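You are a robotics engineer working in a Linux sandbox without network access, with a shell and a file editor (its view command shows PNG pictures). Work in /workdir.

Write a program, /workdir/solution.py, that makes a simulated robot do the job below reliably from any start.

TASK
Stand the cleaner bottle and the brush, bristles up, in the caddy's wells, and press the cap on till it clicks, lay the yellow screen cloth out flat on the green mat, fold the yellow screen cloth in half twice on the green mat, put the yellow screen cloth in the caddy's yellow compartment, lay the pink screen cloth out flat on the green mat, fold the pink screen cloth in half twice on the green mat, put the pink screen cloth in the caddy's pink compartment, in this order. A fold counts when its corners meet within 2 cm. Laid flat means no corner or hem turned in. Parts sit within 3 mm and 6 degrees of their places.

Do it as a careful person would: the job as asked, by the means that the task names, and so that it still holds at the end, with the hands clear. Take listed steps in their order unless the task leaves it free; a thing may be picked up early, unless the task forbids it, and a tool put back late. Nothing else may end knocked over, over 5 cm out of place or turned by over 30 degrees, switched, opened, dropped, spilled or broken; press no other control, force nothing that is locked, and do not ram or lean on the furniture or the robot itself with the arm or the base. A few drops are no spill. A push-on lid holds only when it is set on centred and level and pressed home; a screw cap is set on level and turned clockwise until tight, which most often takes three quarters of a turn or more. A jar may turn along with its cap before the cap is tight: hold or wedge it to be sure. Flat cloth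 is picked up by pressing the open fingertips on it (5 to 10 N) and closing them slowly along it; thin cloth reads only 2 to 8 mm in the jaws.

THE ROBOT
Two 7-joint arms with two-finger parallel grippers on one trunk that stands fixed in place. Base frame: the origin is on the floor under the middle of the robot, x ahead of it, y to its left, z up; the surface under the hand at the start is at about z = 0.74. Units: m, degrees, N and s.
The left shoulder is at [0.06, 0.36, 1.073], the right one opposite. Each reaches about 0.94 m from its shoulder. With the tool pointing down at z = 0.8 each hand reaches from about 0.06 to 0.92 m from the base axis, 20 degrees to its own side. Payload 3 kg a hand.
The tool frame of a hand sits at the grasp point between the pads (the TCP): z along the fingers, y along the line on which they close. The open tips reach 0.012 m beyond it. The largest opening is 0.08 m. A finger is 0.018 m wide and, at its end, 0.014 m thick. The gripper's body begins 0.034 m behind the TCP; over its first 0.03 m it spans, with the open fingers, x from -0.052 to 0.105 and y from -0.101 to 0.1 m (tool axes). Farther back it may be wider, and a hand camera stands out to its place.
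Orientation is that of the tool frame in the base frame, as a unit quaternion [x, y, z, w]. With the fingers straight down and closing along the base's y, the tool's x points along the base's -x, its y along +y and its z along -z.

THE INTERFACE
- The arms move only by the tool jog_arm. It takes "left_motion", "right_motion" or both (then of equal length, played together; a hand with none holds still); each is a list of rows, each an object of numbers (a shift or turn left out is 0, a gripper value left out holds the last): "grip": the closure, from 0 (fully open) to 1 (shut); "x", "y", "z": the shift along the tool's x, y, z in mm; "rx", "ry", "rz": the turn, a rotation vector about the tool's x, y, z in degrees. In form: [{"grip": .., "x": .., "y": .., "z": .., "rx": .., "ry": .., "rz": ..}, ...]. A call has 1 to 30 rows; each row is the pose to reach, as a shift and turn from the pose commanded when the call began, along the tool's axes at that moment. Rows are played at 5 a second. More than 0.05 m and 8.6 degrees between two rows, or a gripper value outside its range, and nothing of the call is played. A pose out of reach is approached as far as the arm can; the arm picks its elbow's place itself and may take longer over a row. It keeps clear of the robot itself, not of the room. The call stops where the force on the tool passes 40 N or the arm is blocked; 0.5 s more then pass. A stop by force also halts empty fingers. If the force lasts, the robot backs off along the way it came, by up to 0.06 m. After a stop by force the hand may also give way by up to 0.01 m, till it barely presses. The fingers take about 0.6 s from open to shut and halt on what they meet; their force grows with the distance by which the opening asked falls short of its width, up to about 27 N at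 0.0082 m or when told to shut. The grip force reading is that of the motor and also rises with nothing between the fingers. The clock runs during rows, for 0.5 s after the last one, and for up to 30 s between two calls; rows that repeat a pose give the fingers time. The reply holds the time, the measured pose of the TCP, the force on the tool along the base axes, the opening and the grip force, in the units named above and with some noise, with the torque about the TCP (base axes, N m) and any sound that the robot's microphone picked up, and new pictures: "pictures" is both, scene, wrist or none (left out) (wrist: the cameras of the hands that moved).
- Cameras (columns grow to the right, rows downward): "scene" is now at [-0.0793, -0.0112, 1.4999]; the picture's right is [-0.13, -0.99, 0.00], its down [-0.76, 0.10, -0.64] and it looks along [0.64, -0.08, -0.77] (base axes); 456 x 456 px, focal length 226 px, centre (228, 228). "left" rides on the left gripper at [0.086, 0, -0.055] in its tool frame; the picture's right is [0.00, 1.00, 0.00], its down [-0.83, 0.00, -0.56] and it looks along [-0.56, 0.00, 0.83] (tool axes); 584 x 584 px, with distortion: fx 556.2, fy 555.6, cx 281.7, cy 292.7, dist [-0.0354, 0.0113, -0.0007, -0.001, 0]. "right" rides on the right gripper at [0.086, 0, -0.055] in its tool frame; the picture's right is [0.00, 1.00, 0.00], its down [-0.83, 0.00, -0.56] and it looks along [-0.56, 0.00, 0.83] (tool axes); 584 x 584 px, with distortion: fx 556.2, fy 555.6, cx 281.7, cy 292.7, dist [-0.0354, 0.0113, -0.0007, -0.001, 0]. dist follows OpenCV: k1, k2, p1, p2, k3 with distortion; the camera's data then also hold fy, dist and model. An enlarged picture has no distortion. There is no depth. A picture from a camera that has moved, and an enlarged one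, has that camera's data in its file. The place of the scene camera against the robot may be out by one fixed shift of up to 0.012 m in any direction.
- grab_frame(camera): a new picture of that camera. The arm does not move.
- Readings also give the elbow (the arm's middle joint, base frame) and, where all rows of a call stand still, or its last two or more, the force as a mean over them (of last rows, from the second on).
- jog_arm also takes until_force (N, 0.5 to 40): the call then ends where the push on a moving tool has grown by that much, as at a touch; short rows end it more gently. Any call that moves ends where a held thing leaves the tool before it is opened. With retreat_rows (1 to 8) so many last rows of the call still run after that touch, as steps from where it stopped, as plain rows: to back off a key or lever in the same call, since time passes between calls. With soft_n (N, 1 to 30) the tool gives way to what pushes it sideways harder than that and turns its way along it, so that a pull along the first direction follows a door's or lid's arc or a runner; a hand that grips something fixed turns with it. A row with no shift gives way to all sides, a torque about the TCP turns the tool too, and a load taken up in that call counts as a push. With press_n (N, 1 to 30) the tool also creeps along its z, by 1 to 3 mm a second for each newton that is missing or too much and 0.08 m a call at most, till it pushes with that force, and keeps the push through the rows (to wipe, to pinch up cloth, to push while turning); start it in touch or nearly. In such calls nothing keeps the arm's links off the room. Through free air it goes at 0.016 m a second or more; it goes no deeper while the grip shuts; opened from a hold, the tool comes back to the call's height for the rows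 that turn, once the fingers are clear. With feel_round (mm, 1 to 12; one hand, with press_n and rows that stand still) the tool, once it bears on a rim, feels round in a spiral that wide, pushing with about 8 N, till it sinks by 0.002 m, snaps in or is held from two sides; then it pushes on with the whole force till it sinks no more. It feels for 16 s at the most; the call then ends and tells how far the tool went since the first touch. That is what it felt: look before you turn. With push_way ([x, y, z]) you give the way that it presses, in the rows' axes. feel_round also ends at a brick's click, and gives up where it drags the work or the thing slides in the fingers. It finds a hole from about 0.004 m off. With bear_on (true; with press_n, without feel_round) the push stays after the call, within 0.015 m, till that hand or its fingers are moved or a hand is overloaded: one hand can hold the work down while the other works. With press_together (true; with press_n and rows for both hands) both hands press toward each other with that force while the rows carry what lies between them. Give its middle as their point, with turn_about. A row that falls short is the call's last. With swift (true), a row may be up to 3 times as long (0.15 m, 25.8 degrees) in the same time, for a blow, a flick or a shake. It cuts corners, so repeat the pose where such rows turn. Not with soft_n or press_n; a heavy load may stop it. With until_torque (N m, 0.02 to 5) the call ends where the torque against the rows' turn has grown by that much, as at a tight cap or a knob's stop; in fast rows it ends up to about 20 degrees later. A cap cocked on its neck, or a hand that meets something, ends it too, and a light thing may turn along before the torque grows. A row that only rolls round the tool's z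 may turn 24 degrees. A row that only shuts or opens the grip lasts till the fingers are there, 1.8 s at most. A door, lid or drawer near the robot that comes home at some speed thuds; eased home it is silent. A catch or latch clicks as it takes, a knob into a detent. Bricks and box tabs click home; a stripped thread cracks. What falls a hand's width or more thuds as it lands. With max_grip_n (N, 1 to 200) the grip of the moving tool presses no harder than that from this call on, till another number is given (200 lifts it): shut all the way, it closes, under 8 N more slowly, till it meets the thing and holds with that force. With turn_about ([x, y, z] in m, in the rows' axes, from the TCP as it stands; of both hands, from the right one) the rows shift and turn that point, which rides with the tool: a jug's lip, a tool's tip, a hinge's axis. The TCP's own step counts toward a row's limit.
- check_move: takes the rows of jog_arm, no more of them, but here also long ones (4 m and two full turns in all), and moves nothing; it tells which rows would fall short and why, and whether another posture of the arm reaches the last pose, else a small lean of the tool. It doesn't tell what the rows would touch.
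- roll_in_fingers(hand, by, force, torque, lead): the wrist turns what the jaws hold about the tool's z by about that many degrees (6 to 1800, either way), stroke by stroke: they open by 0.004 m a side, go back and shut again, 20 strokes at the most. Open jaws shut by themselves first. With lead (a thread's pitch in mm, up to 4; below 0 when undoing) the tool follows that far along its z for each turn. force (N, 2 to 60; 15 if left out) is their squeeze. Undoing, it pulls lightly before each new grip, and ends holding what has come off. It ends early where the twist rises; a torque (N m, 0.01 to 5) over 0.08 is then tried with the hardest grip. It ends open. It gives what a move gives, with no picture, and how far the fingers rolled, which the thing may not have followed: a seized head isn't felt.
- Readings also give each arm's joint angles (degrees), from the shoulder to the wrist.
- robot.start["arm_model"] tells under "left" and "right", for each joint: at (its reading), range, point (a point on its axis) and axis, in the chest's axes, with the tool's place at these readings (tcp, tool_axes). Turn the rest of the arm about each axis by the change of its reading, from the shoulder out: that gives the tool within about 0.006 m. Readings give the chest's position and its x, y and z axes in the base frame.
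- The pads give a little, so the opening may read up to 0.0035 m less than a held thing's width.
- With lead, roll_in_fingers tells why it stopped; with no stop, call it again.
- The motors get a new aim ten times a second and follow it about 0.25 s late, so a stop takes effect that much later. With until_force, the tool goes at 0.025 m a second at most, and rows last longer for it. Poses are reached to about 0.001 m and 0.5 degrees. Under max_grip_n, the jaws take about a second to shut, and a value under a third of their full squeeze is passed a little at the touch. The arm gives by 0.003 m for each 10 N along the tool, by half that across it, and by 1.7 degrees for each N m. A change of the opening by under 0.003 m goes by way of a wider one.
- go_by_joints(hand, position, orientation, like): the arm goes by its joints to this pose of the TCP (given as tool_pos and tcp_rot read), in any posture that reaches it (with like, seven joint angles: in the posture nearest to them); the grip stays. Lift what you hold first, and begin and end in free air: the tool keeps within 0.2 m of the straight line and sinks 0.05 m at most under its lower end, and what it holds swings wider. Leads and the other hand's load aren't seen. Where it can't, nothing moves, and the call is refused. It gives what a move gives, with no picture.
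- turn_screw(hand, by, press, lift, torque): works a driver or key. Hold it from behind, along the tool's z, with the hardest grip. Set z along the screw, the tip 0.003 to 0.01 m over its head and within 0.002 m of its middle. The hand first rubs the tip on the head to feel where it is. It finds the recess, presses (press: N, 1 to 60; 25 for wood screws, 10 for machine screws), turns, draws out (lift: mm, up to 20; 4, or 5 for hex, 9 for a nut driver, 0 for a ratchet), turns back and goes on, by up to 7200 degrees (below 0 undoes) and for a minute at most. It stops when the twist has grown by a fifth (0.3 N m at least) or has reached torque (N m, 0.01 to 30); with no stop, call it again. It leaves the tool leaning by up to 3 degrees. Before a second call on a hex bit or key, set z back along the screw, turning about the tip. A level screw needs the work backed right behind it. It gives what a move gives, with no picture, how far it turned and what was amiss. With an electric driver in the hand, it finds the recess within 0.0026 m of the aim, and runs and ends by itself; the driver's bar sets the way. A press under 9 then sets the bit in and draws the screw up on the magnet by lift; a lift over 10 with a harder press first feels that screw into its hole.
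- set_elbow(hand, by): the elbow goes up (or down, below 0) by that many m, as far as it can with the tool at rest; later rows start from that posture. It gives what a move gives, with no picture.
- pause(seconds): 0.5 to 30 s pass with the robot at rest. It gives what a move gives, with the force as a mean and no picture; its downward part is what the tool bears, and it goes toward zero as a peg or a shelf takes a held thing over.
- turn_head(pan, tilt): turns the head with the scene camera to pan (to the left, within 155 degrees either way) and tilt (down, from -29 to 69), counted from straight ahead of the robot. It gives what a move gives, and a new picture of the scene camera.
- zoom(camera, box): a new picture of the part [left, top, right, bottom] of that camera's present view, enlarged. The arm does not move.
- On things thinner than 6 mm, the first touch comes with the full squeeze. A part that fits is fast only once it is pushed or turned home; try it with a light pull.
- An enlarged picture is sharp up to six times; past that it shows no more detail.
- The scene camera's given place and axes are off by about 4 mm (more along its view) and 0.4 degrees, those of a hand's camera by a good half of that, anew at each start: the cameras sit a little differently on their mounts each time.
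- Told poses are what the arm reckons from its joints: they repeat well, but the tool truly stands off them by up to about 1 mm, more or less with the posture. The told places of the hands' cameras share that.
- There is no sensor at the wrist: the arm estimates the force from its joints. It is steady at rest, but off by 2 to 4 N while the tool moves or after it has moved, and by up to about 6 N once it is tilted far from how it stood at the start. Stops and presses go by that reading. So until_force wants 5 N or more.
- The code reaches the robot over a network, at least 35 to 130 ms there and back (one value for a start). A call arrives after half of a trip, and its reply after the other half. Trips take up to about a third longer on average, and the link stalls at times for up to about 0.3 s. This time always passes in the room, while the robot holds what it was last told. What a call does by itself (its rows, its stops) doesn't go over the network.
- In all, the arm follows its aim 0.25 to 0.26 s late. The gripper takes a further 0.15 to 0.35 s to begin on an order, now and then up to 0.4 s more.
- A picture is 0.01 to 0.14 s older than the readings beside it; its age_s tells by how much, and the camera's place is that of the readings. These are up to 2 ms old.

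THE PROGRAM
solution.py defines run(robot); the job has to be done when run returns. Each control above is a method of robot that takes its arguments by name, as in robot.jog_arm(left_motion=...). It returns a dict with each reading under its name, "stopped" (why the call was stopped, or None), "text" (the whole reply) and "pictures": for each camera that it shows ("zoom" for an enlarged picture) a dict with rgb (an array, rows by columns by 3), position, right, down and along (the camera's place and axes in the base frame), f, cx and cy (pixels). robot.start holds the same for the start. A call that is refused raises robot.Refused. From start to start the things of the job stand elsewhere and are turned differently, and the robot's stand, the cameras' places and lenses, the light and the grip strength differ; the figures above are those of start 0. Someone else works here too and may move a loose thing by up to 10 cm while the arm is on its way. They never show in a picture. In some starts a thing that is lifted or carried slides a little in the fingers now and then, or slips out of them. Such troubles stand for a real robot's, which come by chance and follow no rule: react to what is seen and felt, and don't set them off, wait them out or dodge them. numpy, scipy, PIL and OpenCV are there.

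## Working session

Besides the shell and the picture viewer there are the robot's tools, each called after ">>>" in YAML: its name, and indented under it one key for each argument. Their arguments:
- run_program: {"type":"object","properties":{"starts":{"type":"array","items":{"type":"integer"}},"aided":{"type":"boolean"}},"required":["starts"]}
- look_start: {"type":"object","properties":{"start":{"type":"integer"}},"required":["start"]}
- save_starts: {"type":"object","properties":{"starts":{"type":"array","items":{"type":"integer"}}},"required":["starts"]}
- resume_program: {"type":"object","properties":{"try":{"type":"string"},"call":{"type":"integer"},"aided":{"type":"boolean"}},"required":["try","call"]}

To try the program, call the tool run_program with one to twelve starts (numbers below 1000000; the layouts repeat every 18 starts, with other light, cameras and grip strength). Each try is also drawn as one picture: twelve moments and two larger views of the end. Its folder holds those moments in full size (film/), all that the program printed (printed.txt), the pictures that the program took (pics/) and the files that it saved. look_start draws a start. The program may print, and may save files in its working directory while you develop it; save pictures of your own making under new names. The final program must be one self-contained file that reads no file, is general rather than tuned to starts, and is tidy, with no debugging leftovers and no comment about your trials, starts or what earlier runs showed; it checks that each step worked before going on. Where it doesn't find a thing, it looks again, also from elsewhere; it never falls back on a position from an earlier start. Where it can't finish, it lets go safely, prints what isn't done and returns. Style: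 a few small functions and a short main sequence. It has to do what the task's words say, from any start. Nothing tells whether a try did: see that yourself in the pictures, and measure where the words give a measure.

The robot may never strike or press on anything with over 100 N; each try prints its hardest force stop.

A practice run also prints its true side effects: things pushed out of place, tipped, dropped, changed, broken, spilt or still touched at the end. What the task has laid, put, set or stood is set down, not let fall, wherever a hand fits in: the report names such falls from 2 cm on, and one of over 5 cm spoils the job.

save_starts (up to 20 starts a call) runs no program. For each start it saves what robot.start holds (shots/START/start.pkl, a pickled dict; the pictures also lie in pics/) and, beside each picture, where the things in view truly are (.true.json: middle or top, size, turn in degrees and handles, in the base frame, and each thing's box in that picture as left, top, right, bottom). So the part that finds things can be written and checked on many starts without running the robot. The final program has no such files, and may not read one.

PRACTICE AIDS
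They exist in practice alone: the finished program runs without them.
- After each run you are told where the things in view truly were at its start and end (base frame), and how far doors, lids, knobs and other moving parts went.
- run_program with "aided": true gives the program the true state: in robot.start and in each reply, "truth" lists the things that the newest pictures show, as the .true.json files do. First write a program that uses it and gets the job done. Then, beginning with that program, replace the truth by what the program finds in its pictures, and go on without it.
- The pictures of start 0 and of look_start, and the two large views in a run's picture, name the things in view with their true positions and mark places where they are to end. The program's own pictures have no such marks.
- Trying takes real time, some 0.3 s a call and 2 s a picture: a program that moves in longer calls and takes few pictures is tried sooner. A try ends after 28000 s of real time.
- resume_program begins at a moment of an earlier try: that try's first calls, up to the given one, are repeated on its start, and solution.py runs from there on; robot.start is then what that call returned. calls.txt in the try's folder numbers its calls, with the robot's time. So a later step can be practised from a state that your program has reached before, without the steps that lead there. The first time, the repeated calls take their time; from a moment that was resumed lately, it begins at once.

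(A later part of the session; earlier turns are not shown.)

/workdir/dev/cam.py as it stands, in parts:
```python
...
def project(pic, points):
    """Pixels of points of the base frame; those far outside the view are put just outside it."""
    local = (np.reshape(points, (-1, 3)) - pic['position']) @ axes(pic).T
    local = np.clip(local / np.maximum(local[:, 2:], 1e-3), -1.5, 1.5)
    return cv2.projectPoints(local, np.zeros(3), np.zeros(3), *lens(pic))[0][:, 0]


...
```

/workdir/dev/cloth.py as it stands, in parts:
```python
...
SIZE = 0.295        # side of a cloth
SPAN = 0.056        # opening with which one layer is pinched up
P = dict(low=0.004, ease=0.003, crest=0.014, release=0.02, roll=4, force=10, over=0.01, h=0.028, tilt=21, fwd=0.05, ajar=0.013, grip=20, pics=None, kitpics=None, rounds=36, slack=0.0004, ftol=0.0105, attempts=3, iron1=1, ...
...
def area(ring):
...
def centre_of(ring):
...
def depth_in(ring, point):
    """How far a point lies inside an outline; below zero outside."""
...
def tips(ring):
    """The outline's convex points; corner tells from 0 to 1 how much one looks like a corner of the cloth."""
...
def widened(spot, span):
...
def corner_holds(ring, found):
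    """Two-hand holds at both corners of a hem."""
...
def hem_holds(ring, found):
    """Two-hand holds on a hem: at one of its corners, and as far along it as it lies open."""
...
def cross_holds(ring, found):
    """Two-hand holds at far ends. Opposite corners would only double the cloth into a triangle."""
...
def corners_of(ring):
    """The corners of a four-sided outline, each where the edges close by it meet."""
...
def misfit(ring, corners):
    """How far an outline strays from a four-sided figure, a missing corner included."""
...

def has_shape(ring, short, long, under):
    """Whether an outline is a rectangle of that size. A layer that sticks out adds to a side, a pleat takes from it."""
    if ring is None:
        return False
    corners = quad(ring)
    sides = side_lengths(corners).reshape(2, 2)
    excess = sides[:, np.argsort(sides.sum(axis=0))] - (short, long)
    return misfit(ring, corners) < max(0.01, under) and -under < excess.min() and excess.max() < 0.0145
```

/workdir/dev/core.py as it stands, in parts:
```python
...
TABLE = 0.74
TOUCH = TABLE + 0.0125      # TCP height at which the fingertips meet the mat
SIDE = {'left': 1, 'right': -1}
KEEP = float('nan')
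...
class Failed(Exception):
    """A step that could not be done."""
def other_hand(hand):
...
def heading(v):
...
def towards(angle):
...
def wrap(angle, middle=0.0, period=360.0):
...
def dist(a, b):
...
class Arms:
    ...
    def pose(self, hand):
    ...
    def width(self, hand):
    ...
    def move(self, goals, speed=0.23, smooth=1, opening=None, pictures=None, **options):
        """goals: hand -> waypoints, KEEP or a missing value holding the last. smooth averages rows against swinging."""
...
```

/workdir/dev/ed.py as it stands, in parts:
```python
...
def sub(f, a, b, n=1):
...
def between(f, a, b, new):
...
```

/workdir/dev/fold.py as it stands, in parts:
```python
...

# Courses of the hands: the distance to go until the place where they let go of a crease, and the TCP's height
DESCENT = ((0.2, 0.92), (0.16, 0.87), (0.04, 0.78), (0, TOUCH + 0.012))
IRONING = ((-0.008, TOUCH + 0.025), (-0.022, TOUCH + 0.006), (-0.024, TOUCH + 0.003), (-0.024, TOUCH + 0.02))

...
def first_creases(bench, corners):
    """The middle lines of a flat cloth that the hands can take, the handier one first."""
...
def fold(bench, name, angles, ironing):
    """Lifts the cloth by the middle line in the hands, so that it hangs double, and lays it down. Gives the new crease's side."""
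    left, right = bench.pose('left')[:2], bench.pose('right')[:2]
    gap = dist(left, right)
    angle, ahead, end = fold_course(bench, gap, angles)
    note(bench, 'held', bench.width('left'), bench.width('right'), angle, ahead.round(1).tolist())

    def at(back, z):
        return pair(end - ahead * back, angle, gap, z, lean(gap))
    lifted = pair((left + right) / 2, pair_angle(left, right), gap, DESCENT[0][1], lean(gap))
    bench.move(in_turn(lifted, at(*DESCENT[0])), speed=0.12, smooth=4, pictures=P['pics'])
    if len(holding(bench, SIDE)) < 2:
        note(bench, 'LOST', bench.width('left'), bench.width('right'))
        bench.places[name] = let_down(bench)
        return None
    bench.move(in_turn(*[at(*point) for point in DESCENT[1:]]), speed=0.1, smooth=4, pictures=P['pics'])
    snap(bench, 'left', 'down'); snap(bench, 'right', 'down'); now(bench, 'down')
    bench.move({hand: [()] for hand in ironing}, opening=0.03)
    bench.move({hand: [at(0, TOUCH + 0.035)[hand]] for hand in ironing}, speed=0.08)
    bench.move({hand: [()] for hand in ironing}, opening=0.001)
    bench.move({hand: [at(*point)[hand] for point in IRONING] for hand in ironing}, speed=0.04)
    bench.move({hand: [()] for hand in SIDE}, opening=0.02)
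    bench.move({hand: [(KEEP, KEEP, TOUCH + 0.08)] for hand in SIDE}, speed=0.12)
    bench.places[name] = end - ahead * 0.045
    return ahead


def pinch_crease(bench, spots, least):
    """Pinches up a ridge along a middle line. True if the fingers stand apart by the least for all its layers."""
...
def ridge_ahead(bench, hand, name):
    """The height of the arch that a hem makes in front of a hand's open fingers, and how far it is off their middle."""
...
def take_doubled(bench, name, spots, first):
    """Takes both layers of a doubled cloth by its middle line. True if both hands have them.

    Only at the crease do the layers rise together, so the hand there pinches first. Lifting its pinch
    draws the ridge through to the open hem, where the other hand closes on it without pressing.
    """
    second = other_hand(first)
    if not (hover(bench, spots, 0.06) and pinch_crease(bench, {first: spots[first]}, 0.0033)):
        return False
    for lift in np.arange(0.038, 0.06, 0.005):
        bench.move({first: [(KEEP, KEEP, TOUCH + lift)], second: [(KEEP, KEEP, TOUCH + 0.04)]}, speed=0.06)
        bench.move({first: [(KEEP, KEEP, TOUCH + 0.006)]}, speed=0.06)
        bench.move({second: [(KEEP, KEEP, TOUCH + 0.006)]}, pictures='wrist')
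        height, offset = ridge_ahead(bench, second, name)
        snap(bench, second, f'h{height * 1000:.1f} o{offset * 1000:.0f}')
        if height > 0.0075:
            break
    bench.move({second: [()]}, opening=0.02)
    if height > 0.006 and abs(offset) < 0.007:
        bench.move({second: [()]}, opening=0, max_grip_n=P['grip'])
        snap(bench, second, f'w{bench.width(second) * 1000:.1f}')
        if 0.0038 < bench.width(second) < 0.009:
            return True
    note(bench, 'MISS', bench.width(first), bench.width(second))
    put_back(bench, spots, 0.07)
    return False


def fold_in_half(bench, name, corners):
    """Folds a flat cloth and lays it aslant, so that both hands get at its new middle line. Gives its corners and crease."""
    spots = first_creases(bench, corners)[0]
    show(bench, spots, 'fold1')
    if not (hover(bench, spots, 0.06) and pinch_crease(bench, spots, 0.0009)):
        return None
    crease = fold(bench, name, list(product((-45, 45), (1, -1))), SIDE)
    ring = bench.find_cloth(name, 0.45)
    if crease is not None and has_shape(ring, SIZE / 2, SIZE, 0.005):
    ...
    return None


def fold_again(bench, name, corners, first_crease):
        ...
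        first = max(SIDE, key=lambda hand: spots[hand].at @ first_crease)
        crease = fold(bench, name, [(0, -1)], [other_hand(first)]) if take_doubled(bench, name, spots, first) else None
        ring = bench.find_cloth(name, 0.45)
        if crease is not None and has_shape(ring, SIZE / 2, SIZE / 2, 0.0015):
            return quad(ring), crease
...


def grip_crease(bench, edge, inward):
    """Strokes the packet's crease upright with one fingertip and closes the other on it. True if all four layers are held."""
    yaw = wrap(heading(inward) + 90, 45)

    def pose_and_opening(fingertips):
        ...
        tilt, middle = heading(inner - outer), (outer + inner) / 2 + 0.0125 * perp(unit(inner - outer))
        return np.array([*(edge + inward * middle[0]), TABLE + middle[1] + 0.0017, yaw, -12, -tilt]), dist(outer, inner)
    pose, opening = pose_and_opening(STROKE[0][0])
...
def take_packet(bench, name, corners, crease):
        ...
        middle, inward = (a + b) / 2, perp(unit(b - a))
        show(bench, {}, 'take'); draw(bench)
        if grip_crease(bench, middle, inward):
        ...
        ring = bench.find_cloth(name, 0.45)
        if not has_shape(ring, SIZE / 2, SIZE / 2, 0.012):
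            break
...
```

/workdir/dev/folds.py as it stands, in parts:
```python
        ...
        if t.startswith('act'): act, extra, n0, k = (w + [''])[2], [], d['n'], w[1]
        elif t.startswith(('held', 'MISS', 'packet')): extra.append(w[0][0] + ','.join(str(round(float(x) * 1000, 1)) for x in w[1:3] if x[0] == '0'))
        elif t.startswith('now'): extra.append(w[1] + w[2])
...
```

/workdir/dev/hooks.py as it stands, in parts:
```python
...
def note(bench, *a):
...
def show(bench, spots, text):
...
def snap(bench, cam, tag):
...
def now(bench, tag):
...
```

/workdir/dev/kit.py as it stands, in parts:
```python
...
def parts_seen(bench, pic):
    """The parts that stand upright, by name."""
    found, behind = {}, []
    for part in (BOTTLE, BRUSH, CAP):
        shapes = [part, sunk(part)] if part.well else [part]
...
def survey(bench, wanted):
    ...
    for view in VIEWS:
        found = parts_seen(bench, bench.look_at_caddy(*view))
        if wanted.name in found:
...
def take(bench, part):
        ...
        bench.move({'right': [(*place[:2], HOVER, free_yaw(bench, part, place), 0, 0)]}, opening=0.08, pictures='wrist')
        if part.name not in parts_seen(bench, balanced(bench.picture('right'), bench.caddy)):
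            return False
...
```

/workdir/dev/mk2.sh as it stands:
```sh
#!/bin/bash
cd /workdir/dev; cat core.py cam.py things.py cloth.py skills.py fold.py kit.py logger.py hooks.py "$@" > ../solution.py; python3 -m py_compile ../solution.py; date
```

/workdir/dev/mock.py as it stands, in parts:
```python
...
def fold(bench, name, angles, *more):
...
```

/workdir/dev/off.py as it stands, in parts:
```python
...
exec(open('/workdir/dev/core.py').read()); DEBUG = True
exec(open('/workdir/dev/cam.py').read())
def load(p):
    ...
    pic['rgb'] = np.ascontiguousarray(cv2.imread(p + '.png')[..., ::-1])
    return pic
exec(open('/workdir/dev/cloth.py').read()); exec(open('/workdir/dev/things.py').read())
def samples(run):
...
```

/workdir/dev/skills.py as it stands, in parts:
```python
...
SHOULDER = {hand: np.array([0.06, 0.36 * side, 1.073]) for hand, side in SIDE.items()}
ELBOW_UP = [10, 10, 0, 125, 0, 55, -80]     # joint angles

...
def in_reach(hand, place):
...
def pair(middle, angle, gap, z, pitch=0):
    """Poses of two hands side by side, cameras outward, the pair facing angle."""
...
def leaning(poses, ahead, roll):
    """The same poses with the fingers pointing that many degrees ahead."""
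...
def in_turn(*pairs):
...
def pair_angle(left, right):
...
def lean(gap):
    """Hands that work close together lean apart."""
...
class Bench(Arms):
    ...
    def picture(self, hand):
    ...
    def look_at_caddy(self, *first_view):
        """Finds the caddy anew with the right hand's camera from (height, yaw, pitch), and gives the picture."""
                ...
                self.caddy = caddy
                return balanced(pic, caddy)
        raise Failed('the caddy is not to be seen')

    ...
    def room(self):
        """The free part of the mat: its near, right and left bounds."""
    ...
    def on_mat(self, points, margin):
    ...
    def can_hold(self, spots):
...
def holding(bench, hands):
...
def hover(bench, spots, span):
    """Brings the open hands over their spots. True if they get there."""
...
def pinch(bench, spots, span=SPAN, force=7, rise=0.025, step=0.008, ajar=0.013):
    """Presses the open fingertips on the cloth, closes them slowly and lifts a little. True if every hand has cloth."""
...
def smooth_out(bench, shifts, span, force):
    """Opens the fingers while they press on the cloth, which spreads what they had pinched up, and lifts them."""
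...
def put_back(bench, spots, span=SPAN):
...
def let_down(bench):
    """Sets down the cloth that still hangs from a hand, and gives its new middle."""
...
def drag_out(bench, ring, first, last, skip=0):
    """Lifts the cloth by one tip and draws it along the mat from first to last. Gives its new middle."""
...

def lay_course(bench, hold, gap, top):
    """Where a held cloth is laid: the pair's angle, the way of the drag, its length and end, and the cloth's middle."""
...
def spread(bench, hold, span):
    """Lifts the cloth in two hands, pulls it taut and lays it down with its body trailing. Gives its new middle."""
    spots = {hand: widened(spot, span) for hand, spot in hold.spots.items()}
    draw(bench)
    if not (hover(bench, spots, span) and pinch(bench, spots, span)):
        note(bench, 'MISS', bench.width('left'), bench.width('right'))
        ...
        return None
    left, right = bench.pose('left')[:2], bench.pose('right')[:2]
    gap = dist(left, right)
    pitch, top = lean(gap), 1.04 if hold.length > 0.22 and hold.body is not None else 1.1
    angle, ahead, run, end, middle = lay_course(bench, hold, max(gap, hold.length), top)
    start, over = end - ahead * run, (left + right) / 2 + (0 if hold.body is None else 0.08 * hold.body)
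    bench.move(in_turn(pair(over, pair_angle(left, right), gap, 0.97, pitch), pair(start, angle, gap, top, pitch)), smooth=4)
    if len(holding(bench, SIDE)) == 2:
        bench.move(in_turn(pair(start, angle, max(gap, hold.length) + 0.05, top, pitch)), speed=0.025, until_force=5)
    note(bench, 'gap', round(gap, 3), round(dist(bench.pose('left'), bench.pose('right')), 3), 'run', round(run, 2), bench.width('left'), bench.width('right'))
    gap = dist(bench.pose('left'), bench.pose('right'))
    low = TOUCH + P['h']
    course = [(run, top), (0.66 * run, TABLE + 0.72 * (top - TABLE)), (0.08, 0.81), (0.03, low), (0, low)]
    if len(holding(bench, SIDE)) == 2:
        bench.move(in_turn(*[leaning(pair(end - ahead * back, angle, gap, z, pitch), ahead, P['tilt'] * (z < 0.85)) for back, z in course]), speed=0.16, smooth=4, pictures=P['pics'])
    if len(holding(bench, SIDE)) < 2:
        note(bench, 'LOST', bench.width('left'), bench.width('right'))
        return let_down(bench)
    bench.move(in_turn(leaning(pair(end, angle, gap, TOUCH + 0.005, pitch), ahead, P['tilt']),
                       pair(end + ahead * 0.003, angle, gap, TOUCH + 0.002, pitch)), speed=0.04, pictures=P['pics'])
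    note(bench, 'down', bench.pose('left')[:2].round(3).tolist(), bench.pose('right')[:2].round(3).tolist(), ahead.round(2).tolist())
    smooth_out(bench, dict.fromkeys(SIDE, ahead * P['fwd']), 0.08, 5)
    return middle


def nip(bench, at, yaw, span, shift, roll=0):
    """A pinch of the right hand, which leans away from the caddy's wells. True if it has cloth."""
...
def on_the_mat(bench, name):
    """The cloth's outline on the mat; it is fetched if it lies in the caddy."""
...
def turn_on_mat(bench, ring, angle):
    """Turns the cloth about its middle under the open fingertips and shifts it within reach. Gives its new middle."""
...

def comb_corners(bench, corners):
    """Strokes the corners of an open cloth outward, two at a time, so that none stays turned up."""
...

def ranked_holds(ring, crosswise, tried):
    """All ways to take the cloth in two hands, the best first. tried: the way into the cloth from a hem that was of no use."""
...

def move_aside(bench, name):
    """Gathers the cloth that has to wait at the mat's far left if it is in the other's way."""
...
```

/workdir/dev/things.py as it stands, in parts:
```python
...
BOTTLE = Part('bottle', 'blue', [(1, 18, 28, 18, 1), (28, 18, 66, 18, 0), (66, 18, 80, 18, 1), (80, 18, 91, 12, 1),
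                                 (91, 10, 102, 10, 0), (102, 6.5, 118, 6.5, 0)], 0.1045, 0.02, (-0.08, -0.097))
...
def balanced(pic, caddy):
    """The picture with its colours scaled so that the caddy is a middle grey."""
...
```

```bash
cd /workdir; cat dev/ed.py; cat > /tmp/e.py <<'E'
exec(open('/workdir/dev/ed.py').read())
# raw picture for the cloth in the caddy
sub(S, "                return balanced(pic, caddy)\n", "                return pic\n")
sub(K, "found = parts_seen(bench, bench.look_at_caddy(*view))", "found = parts_seen(bench, bench.look_at_caddy(*view))")
sub(K, """    found, behind = {}, []
    for part in (BOTTLE""", """    pic, found, behind = balanced(pic, bench.caddy), {}, []
    for part in (BOTTLE""")
sub(K, "parts_seen(bench, balanced(bench.picture('right'), bench.caddy))", "parts_seen(bench, bench.picture('right'))")
between(S, "def comb_corners", "def ranked_holds", "")
sub(S, "def lay_course(bench", '''def along(course, end, ahead, angle, gap):
    """The poses of both hands on a course of (distance to go, height, roll)."""
    return in_turn(*[leaning(pair(end - ahead * back, angle, gap, z, lean(gap)), ahead, roll) for back, z, roll in course])


def over_edge(bench, end, top, length):
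    """A course that lets a hanging cloth down in front of the table and draws it over the edge, that length below the hands.

    The edge strokes layers together and turns out corners that are tucked under.
    """
    edge = end[0] - bench.mat[0] + 0.023
    arc = [(edge - length * np.cos(rise), TABLE + length * np.sin(rise), -12 * rise + 5) for rise in (1.2, 0.8, 0.4)]
    return [(edge + 0.035, top, -20), (edge + 0.035, TABLE + length, -20), *arc]


def lay_course(bench''')
between(S, "    left, right = bench.pose('left')[:2], bench.pose('right')[:2]\n    gap = dist(left, right)\n    pitch, top", "def nip(", '''    left, right = bench.pose('left')[:2], bench.pose('right')[:2]
    gap, top = dist(left, right), 1.04 if hold.length > 0.22 and hold.body is not None else 1.1
    angle, ahead, run, end, middle = lay_course(bench, hold, max(gap, hold.length), top)
    course = [(run, top, 0), (0.66 * run, TABLE + 0.72 * (top - TABLE), 0), (0.08, 0.81, TILT)]
    if ahead[0] > 0.99:
        course = over_edge(bench, end, top, 0.19)
    lifted = pair((left + right) / 2 + (0 if hold.body is None else 0.08 * hold.body), pair_angle(left, right), gap, 0.97, lean(gap))
    bench.move({hand: [lifted[hand], *poses] for hand, poses in along(course[:1], end, ahead, angle, gap).items()}, smooth=4)
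    if len(holding(bench, SIDE)) == 2:
        bench.move(along(course[:1], end, ahead, angle, max(gap, hold.length) + 0.05), speed=0.025, until_force=5)
    note(bench, 'gap', round(gap, 3), round(dist(bench.pose('left'), bench.pose('right')), 3), 'run', round(run, 2), bench.width('left'), bench.width('right'))
    gap = dist(bench.pose('left'), bench.pose('right'))
    if len(holding(bench, SIDE)) == 2:
        bench.move(along(course + [(0.03, TOUCH + 0.028, TILT), (0, TOUCH + 0.028, TILT)], end, ahead, angle, gap), speed=0.16, smooth=4)
    if len(holding(bench, SIDE)) < 2:
        note(bench, 'LOST', bench.width('left'), bench.width('right'))
        return let_down(bench)
    bench.move(along([(0, TOUCH + 0.005, TILT), (-0.003, TOUCH + 0.002, 0)], end, ahead, angle, gap), speed=0.04)
    note(bench, 'down', bench.pose('left')[:2].round(3).tolist(), bench.pose('right')[:2].round(3).tolist(), ahead.round(2).tolist())
    smooth_out(bench, dict.fromkeys(SIDE, ahead * 0.05), 0.08, 5)
    return middle


''')
sub(S, "ELBOW_UP = ", "TILT = 21       # of the fingers that set a hem down\nELBOW_UP = ")
between(S, "def ranked_holds", "def move_aside", '''def nearly_open(ring):
    return area(ring) > 0.85 * SIZE ** 2


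def ranked_holds(ring, crosswise, tried):
    """All ways to take the cloth in two hands, the best first. tried: the way into the cloth from a hem that was of no use."""
    def rated(hold):
        if hold.body is None:
            return hold
        share = 0.4 * nearly_open(ring) if hold.body @ tried > 0.7 else 1
        return hold._replace(worth=hold.worth * share * (0.92 - 0.08 * hold.body[0]))
    found = tips(ring)
    holds = map(rated, [*corner_holds(ring, found), *hem_holds(ring, found), *(cross_holds(ring, found) if crosswise else ())])
    return sorted((hold for hold in holds if hold.worth > 0.1), key=lambda hold: -hold.worth)


def is_handy(bench, ring, hold):
    """Whether the hands get at a hold. A cloth that is nearly open is taken by its far hem, to go over the table's edge."""
    return bench.can_hold(hold.spots) and not (nearly_open(ring) and (hold.body is None or hold.body[0] > 0))


def worth_turning(ring, best, handy):
    """Whether a hem that the hands can't get at promises much more than the best one that they can."""
    return (best.body is not None and best.worth > max(0.55, 1.3 * handy[0].worth if handy else 0)
            and depth_in(ring, centre_of(ring)) > 0.055 and in_reach('left', centre_of(ring)))


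def lay_flat(bench, name):
    """Opens the cloth out step by step until it lies flat where it can be folded. Gives its corners."""
    misses, stalls, widest, crosswise, turned, laid = 0, 0, 0, True, False, np.zeros(2)
    for _ in range(P['rounds']):
        ring = on_the_mat(bench, name)
        corners = corners_of(ring)
        if has_shape(ring, SIZE, SIZE, 0.011, 0.011) and bench.on_mat(corners, 0.004) and first_creases(bench, corners):
            return corners
        if area(ring) > widest + 0.002:
            stalls, widest = 0, area(ring)
        elif not misses and not turned:
            stalls += 1
        holds = ranked_holds(ring, crosswise, laid * (stalls > 0)) if misses < 4 and stalls < 4 else []
        handy = [hold for hold in holds if is_handy(bench, ring, hold)]
        turned = bool(holds) and not turned and worth_turning(ring, holds[0], handy)
        if turned:
            show(bench, holds[0].spots, f'turn{-heading(-holds[0].body):.0f}')
            bench.places[name], laid = turn_on_mat(bench, ring, -heading(-holds[0].body)), np.zeros(2)
            continue
        handy = handy or [hold for hold in holds if bench.can_hold(hold.spots)]
        if handy:
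            hold = handy[min(misses // 2, len(handy) - 1)]
            show(bench, hold.spots, f'{"x" if hold.body is None else "h" if hold.corner_hand else "c"}{hold.worth:.1f}' + ('' if hold.body is None else 'NF'[int(hold.body[0] < 0)]))
            middle = spread(bench, hold, SPAN + 0.014 * (misses % 2))
            laid = np.zeros(2) if hold.body is None or middle is None else np.array([np.sign(hold.body[0]), 0])
        else:
            near, right, left = bench.room()
            first = np.array([near + 0.1, max(right + 0.02, -0.16)])
            middle = drag_out(bench, ring, first, np.array([near + 0.1, min(first[1] + 0.42, left + 0.08)]), misses)
            widest = 0
        misses = misses + 1 if middle is None else 0
        if middle is not None:
            bench.places[name], crosswise = middle, not handy or hold.body is not None
    raise Failed(f'the {name} cloth does not come to lie flat')


''')
sub(S, "    spots = {hand: widened(spot, span) for hand, spot in hold.spots.items()}\n    draw(bench)\n", "    spots = {hand: widened(spot, span) for hand, spot in hold.spots.items()}\n")
sub(C, "def has_shape(ring, short, long, under):", "def has_shape(ring, short, long, under, stray=0.016):")
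sub(C, "misfit(ring, corners) < max(0.01, under) and", "misfit(ring, corners) < stray and")
# fold
sub(F, """# Courses of the hands: the distance to go until the place where they let go of a crease, and the TCP's height
DESCENT = ((0.2, 0.92), (0.16, 0.87), (0.04, 0.78), (0, TOUCH + 0.012))
IRONING = ((-0.008, TOUCH + 0.025), (-0.022, TOUCH + 0.006), (-0.024, TOUCH + 0.003), (-0.024, TOUCH + 0.02))""",
"""# Courses of the hands: the distance to go until the place where they let go of a crease, the TCP's height, the roll
DESCENT = [(0.2, 0.92, 0), (0.16, 0.87, 0), (0.04, 0.78, 0), (0, TOUCH + 0.012, 0)]
IRONING = [(-0.008, TOUCH + 0.025, 0), (-0.022, TOUCH + 0.006, 0), (-0.024, TOUCH + 0.003, 0), (-0.024, TOUCH + 0.02, 0)]""")
between(F, "    def at(back, z):", "    bench.move({hand: [()] for hand in SIDE}, opening=0.02)", '''    def poses(course, hands=SIDE):
        return {hand: along(course, end, ahead, angle, gap)[hand] for hand in hands}
    descent = DESCENT if angle else over_edge(bench, end, 0.92, 0.105) + DESCENT[-1:]
    lifted = pair((left + right) / 2, pair_angle(left, right), gap, 0.92, lean(gap))
    bench.move({hand: [lifted[hand], *start] for hand, start in poses(descent[:1]).items()}, speed=0.12, smooth=4)
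    if len(holding(bench, SIDE)) < 2:
        note(bench, 'LOST', bench.width('left'), bench.width('right'))
        bench.places[name] = let_down(bench)
        return None
    if not angle: now(bench, 'hang')
    bench.move(poses(descent[1:]), speed=0.1, smooth=4)
    if not angle: now(bench, 'set')
    bench.move({hand: [()] for hand in ironing}, opening=0.03)
    bench.move(poses([(0, TOUCH + 0.035, 0)], ironing), speed=0.08)
    bench.move({hand: [()] for hand in ironing}, opening=0.001)
    bench.move(poses(IRONING, ironing), speed=0.04)
''')
between(F, "    second = other_hand(first)\n", "def fold_in_half", '''    second = other_hand(first)
    draw(bench)
    if not (hover(bench, spots, 0.06) and pinch_crease(bench, {first: spots[first]}, 0.0033)):
        return False
    bench.move({first: [(KEEP, KEEP, TOUCH + 0.04)], second: [(KEEP, KEEP, TOUCH + 0.04)]}, speed=0.06)
    bench.move({first: [(KEEP, KEEP, TOUCH + P['keep'])]}, speed=0.06)
    bench.move({second: [(KEEP, KEEP, TOUCH + 0.008)]}, pictures='wrist')
    height, offset = ridge_ahead(bench, second, name)
    snap(bench, second, f"h{height * 1000:.1f} o{offset * 1000:.0f} k{P['keep'] * 1000:.0f}")
    note(bench, 'arch', round(height, 4), round(offset, 4))
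    bench.move({second: [()]}, opening=P['op2'])
    pinch(bench, {second: spots[second]}, P['op2'], 6, 0.003, 0.005)
    snap(bench, second, f"w{bench.width(second) * 1000:.1f} op{P['op2'] * 1000:.0f}")
    if 0.0038 < bench.width(second) < 0.009:
        return True
    note(bench, 'MISS', bench.width(first), bench.width(second))
    put_back(bench, spots, 0.07)
    return False


''')
sub(F, "fold(bench, name, [(0, -1)], [other_hand(first)])", "fold(bench, name, [(0, 1)], [other_hand(first)])")
sub(F, "has_shape(ring, SIZE / 2, SIZE / 2, 0.0015)", "has_shape(ring, SIZE / 2, SIZE / 2, 0.012)")
sub(F, "    yaw = wrap(heading(inward) + 90, 45)\n", "    yaw = wrap(heading(inward) + 90, 90, 180)\n    sense = np.sign(towards(yaw + 90) @ inward)\n")
sub(F, "yaw, -12, -tilt]), dist", "yaw, -12, sense * tilt]), dist")
sub(F, "show(bench, {}, 'take'); draw(bench)", "show(bench, {}, 'take')")
E
python3 /tmp/e.py; cat > dev/v0b.py <<'E'

def vary(robot):
    P.update(cap=900, snaps=1, skip=('down', 'up'), attempts=6, keep=0.006, op2=0.038,
             draw=dict(keep=[0.006, 0.022], op2=[0.032, 0.04, 0.06]))
E
sed -i "s/elif t.startswith(('held', 'MISS', 'packet'))/elif t.startswith(('held', 'MISS', 'packet', 'arch'))/" dev/folds.py
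cat dev/mockall.sh; bash dev/mk2.sh main.py v0b.py; timeout 500 bash dev/mockall.sh 2>&1 | tail -12
```

```text
S, F, C, K, M, O, T = ('/workdir/dev/' + n + '.py' for n in 'skills fold cloth kit main core things'.split())
def sub(f, a, b, n=1):
    s = open(f).read(); assert a in s, (f, a); open(f, 'w').write(s.replace(a, b) if n == 0 else s.replace(a, b, n))
def between(f, a, b, new):
    s = open(f).read(); i = s.index(a); j = s.index(b, i + 1) if b else len(s); open(f, 'w').write(s[:i] + new + s[j:])
cd /workdir; sed 's#/tmp/mock#/tmp/mock2#g' dev/mock.py > /tmp/mock_b.py
python3 dev/mock.py 0 1 2 3 4 5 6 7 8 > /tmp/m1.txt 2>&1 & python3 /tmp/mock_b.py 9 10 11 12 13 14 15 16 17 > /tmp/m2.txt 2>&1; wait; cat /tmp/m1.txt /tmp/m2.txt | grep -v WARN | cut -c1-330
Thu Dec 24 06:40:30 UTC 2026
solution.py:347: RuntimeWarning: invalid value encountered in cast
  cv2.fillConvexPoly(image, cv2.convexHull(np.round(points * 16).astype(np.int32)), 1 + section[4], shift=4)
Stopped: the brush is not to be seen standing. Not done: standing the brush in its well; pressing the cap on; folding the yellow cloth and putting it away; folding the pink cloth and putting it away
9 calls 28 time 55 {}
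10 calls 221 time 450 {}
11 calls 198 time 404 {}
12 calls 341 time 730 {('spread', 'right'): (0.725, [0.74, -0.0, 1.1])}
13 calls 218 time 437 {('spread', 'right'): (0.721, [0.73, 0.02, 1.1])}
14 calls 180 time 366 {}
15 calls 253 time 527 {}
16 calls 188 time 373 {}
17 calls 294 time 635 {}
```

```bash
cd /workdir; cat /tmp/m1.txt | grep -v WARN | cut -c1-250; echo ---; sed -n 1,98p dev/mock.py | cut -c1-220
```

```text
solution.py:347: RuntimeWarning: invalid value encountered in cast
  cv2.fillConvexPoly(image, cv2.convexHull(np.round(points * 16).astype(np.int32)), 1 + section[4], shift=4)
/workdir/dev/mock.py:36: RuntimeWarning: invalid value encountered in cast
  px = lambda q: S['project'](p, np.c_[S['in_caddy'](cad, q), np.full(len(q), .744)]).astype(np.int32)
0 calls 201 time 421 {}
1 calls 253 time 527 {}
2 calls 239 time 506 {('slide', 'right'): (0.715, [0.75, 0.04, 0.76])}
3 calls 245 time 514 {}
4 calls 182 time 371 {}
5 calls 248 time 507 {('lay_in', 'right'): (0.718, [0.95, -0.23, 0.94])}
6 calls 226 time 467 {}
7 calls 296 time 628 {}
8 calls 175 time 357 {}
---
"""Kinematic stand-in used only to catch crashes before a real try."""
import sys, os, pickle, numpy as np, cv2, random
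from scipy.spatial.transform import Rotation as Rot
os.makedirs('/tmp/mock', exist_ok=True); os.chdir('/tmp/mock')
S = {}; exec(compile(open('/workdir/solution.py').read(), 'solution.py', 'exec'), S)
class Refused(Exception): pass
class Robot:
    Refused = Refused
    def __init__(s, n, seed):
        s.start = pickle.load(open(f'/workdir/shots/{n}/start.pkl', 'rb')); s.rng = np.random.default_rng(seed)
        import json, glob
        s.start['truth'] = json.load(open(glob.glob(f'/workdir/shots/{n}/**/*scene.true.json', recursive=True)[0]))
        if isinstance(s.start['truth'], dict): s.start['truth'] = [v for v in s.start['truth'].values() if isinstance(v, list)][0]
        s.st = {k: v for k, v in s.start.items() if k != 'pictures'}; s.calls = 0; s.worst = {}
        s.mx, s.my = [t for t in s.start['truth'] if t['name'] == 'green mat'][0]['top'][:2]
    def pic(s, h):
        R = Rot.from_quat(s.st[h + '_tcp_rot']); p = dict(s.start['pictures'][h])
        p.update(position=np.array(s.st[h + '_tool_pos']) + R.apply([.086, 0, -.055]), right=R.apply([0, 1, 0]), down=R.apply([-.829, 0, -.559]), along=R.apply([-.559, 0, .829]))
        late = []; im = np.zeros((584, 584, 3), np.uint8); im[:] = (60, 120, 90)
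        B = S['_B'][0] if S['_B'] else None
        for nm, col, c in (('yellow', (200, 170, 50), (s.mx - .08, s.my + .3)), ('pink', (220, 110, 150), (s.mx + .15, s.my + .48))):
            q = np.array([[-1, -1], [1, -1], [1, 1], [-1, 1]]) * .1475; k = s.rng.integers(4); a = s.rng.normal() * .06
            st, arg = S['_F'].get(nm, (0, 0))
            if B and nm in B.places and (nm == 'yellow' or 'yellow' in S['_IN']): c = B.places[nm]
            if st == 0 and nm == 'pink' and 'yellow' not in S['_IN']: q = q * .4
            elif st == 0:
                if k == 1: q = np.array([q[0], q[1], q[2], q[2] * .6 + q[3] * .4])
                if k == 2: q = q * s.rng.uniform(.3, 1, (4, 2))
                if k == 3: q = q[:3]
            elif st == 1: q = q * (.5, 1); a = arg
            elif st == 2: q = q * .515; a = arg
            if nm in S['_IN']: late.append((col, q, S['in_caddy'](B.caddy, S['COMPARTMENTS'][nm]), np.radians(B.caddy[2]))); continue
            q = q @ np.array([[np.cos(a), np.sin(a)], [-np.sin(a), np.cos(a)]]) + c
            cv2.fillPoly(im, [S['project'](p, np.c_[q, np.full(len(q), .74)]).astype(np.int32)], col)
        c = [t for t in s.start['truth'] if t['name'] == 'cleaning caddy'][0]; cad = np.array([*c['centre'][:2], c['yaw'] + 90])
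        px = lambda q: S['project'](p, np.c_[S['in_caddy'](cad, q), np.full(len(q), .744)]).astype(np.int32)
        cv2.fillPoly(im, [px(S['rectangle']((0, 0), .195, .128))], (130, 130, 130))
        for n, col in (('yellow', (230, 210, 60)), ('pink', (240, 150, 190))):
            cv2.fillPoly(im, [px(S['printed_frame'](n, .005)), px(S['printed_frame'](n, -.005))], col)
        for col, q, c, a in late:
            q = q @ np.array([[np.cos(a), np.sin(a)], [-np.sin(a), np.cos(a)]]) + c
            cv2.fillPoly(im, [S['project'](p, np.c_[q, np.full(len(q), .745)]).astype(np.int32)], col)
        if not hasattr(s, 'parts'): s.parts = {k: S['in_caddy'](cad, q) for k, q in (('BOTTLE', (-.05, 0)), ('BRUSH', (.05, .06)), ('CAP', (-.145, .065)))}
        for k, col in (('CAP', (30, 50, 110)), ('BRUSH', (140, 105, 65)), ('BOTTLE', (50, 130, 210))):
            m = S['painted'](p, S[k], np.r_[s.parts[k], .744], S['UP']); im[m == 2] = col; im[m == 1] = (200, 200, 200)
        p['rgb'] = im
        return p
    def go_by_joints(s, hand, position, orientation, like):
        import json; json.dumps([position, orientation, like])
        s.st[hand + '_tool_pos'], s.st[hand + '_tcp_rot'], s.st[hand + '_joint angles'] = position, orientation, like
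        return {**s.st, 'stopped': None, 'text': '', 'pictures': {}}
    def grab_frame(s, camera):
        return {**s.st, 'pictures': {camera: s.pic(camera.replace('scene', 'left'))}}
    def jog_arm(s, pictures=None, **kw):
        s.calls += 1; moved = []
        assert len({len(kw[k]) for k in kw if k.endswith('_motion')}) == 1
        for h in ('left', 'right'):
            rows = kw.get(h + '_motion')
            if rows is None: continue
            assert 1 <= len(rows) <= 30; moved.append(h)
            p0, R0 = np.array(s.st[h + '_tool_pos']), Rot.from_quat(s.st[h + '_tcp_rot']); lp, lr = np.zeros(3), Rot.identity()
            for r in rows:
                p, q = np.array([r.get(k, 0) for k in 'xyz']) / 1000, Rot.from_rotvec([r.get('r' + k, 0) for k in 'xyz'], degrees=True)
                assert np.isfinite(p).all() and np.linalg.norm(p - lp) <= .05 and np.degrees((lr.inv() * q).magnitude()) <= 8.6, (p - lp, np.degrees((lr.inv() * q).magnitude()))
                lp, lr = p, q
                P_, R_ = p0 + R0.apply(p), R0 * q
                w = P_ - R_.apply([0, 0, .207]) - np.array([.06, .36 * S['SIDE'][h], 1.073]); z_ = R_.apply([0, 0, 1]); d = float(np.hypot(np.linalg.norm(w - z_ * (w @ z_)) - .088, w @ z_))
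                f = sys._getframe(1); names = []
                while f: names.append(f.f_code.co_name); f = f.f_back
                fn = [n for n in names if n not in ('call', 'play', 'move', 'go', 'hover')][0]
                if d > s.worst.get((fn, h), (0,))[0]: s.worst[fn, h] = (round(d, 3), P_.round(2).tolist())
                if 'grip' in r: s.st[h + '_width'] = max(.08 * (1 - r['grip']), .005 if s.rng.random() < .97 else 0)
            s.st[h + '_tool_pos'], s.st[h + '_tcp_rot'] = p0 + R0.apply(lp), (R0 * lr).as_quat()
        if hasattr(s, 'parts') and 'right' in moved:
            tcp = s.st['right_tool_pos']; g = kw['right_motion'][-1].get('grip')
            if g is not None: s.held = next((k for k, q in s.parts.items() if g > .95 and np.linalg.norm(q - tcp[:2]) < .005), None)
            if getattr(s, 'held', None): s.parts[s.held] = tcp[:2].copy(); s.st['right_width'] = S[s.held].grip_width
        if s.rng.random() < .05: s.st[moved[0] + '_joint angles'] = [0, 0, 50, 100, 0, 0, 0]
        s.st['time'] += .2 * len(rows or kw[moved[0] + '_motion']) + .6
        return {**s.st, 'truth': s.start['truth'], 'stopped': None, 'heard': 'snap' if 'feel_round' in kw else None, 'text': '', 'pictures': {h: s.pic(h) for h in moved} if pictures else {}}
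S['_B'] = []; S['_F'] = {}; S['_IN'] = set()
_init = S['Bench'].__init__
def init(self, r): _init(self, r); S['_B'][:] = [self]
S['Bench'].__init__ = init
_fold = S['fold']
def fold(bench, name, angles, *more):
    a = _fold(bench, name, angles, *more)
    if a is not None: S['_F'][name] = (1 if len(angles) > 1 else 2, np.arctan2(a[1], a[0]))
    return a
S['fold'] = fold
_lay = S['lay_in']
def lay_in(bench, name): _lay(bench, name); S['_IN'].add(name)
S['lay_in'] = lay_in
_ra = S['ridge_ahead']
S['ridge_ahead'] = lambda *a: (_ra(*a), (0.01, 0))[1]
for n in map(int, sys.argv[1:]):
    S['_S'].clear(); S['_S']['n'] = 0; S['_F'].clear(); S['_IN'].clear(); S['_B'].clear()
    r = Robot(n, n); S['run'](r); print(n, 'calls', r.calls, 'time', round(r.st['time']), {k: v for k, v in r.worst.items() if v[0] > .713})
```

```bash
cd /workdir; (timeout 200 python3 -W error::RuntimeWarning dev/mock.py 9 2>&1 | tail -12 | cut -c1-200) & (timeout 200 python3 -W error::RuntimeWarning /tmp/mock_b.py 0 1 2>&1 | tail -12 | cut -c1-200); wait; python3 -c "import cv2, numpy; print(cv2.__version__, numpy.__version__)"
```

```text
Stopped: the brush is not to be seen standing. Not done: standing the brush in its well; pressing the cap on; folding the yellow cloth and putting it away; folding the pink cloth and putting it away
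9 calls 28 time 55 {}
         ~~~~~~~~~~~~~~~~~~~~~~^^^^^^^^^^^^
  File "solution.py", line 1471, in call
    r = fn(**kw); self._t = r.get('time', self._t)
  File "/tmp/mock_b.py", line 53, in grab_frame
    return {**s.st, 'pictures': {camera: s.pic(camera.replace('scene', 'left'))}}
                                         ~~~~~^^^^^^^^^^^^^^^^^^^^^^^^^^^^^^^^^
  File "/tmp/mock_b.py", line 45, in pic
    m = S['painted'](p, S[k], np.r_[s.parts[k], .744], S['UP']); im[m == 2] = col; im[m == 1] = (200, 200, 200)
  File "solution.py", line 347, in painted
    cv2.fillConvexPoly(image, cv2.convexHull(np.round(points * 16).astype(np.int32)), 1 + section[4], shift=4)
                                             ~~~~~~~~~~~~~~~~~~~~~~~~~~~~^^^^^^^^^^
RuntimeWarning: invalid value encountered in cast
4.12.0 2.3.5
```

```bash
cd /workdir; cat > /tmp/e.py <<'E'
exec(open('/workdir/dev/ed.py').read())
sub('/workdir/dev/cam.py', """    local = np.clip(local / np.maximum(local[:, 2:], 1e-3), -1.5, 1.5)
    return cv2.projectPoints(local, np""", """    flat = np.clip(local[:, :2] / np.maximum(local[:, 2:], 1e-3), -1.5, 1.5)
    return cv2.projectPoints(np.c_[flat, np.ones(len(flat))], np""")
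E
python3 /tmp/e.py; (cd dev_bak8; cat core.py cam.py things.py cloth.py skills.py fold.py kit.py logger.py hooks.py main.py v0b.py > /tmp/old_solution.py); sed 's#/workdir/solution.py#/tmp/old_solution.py#; s#/tmp/mock#/tmp/mock3#g' dev/mock.py > /tmp/mock_c.py; bash dev/mk2.sh main.py v0b.py; (timeout 250 python3 /tmp/mock_c.py 9 2>&1 | tail -2 | cut -c1-200) & (timeout 250 python3 -W error::RuntimeWarning dev/mock.py 9 1 2>&1 | tail -4 | cut -c1-200); wait
```

```text
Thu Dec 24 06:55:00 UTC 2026
Stopped: the brush is not to be seen standing. Not done: standing the brush in its well; pressing the cap on; folding the yellow cloth and putting it away; folding the pink cloth and putting it away
9 calls 28 time 55 {}
Stopped: the brush is not to be seen standing. Not done: standing the brush in its well; pressing the cap on; folding the yellow cloth and putting it away; folding the pink cloth and putting it away
9 calls 28 time 55 {}
1 calls 315 time 667 {('spread', 'right'): (0.714, [0.75, -0.01, 1.04])}
```

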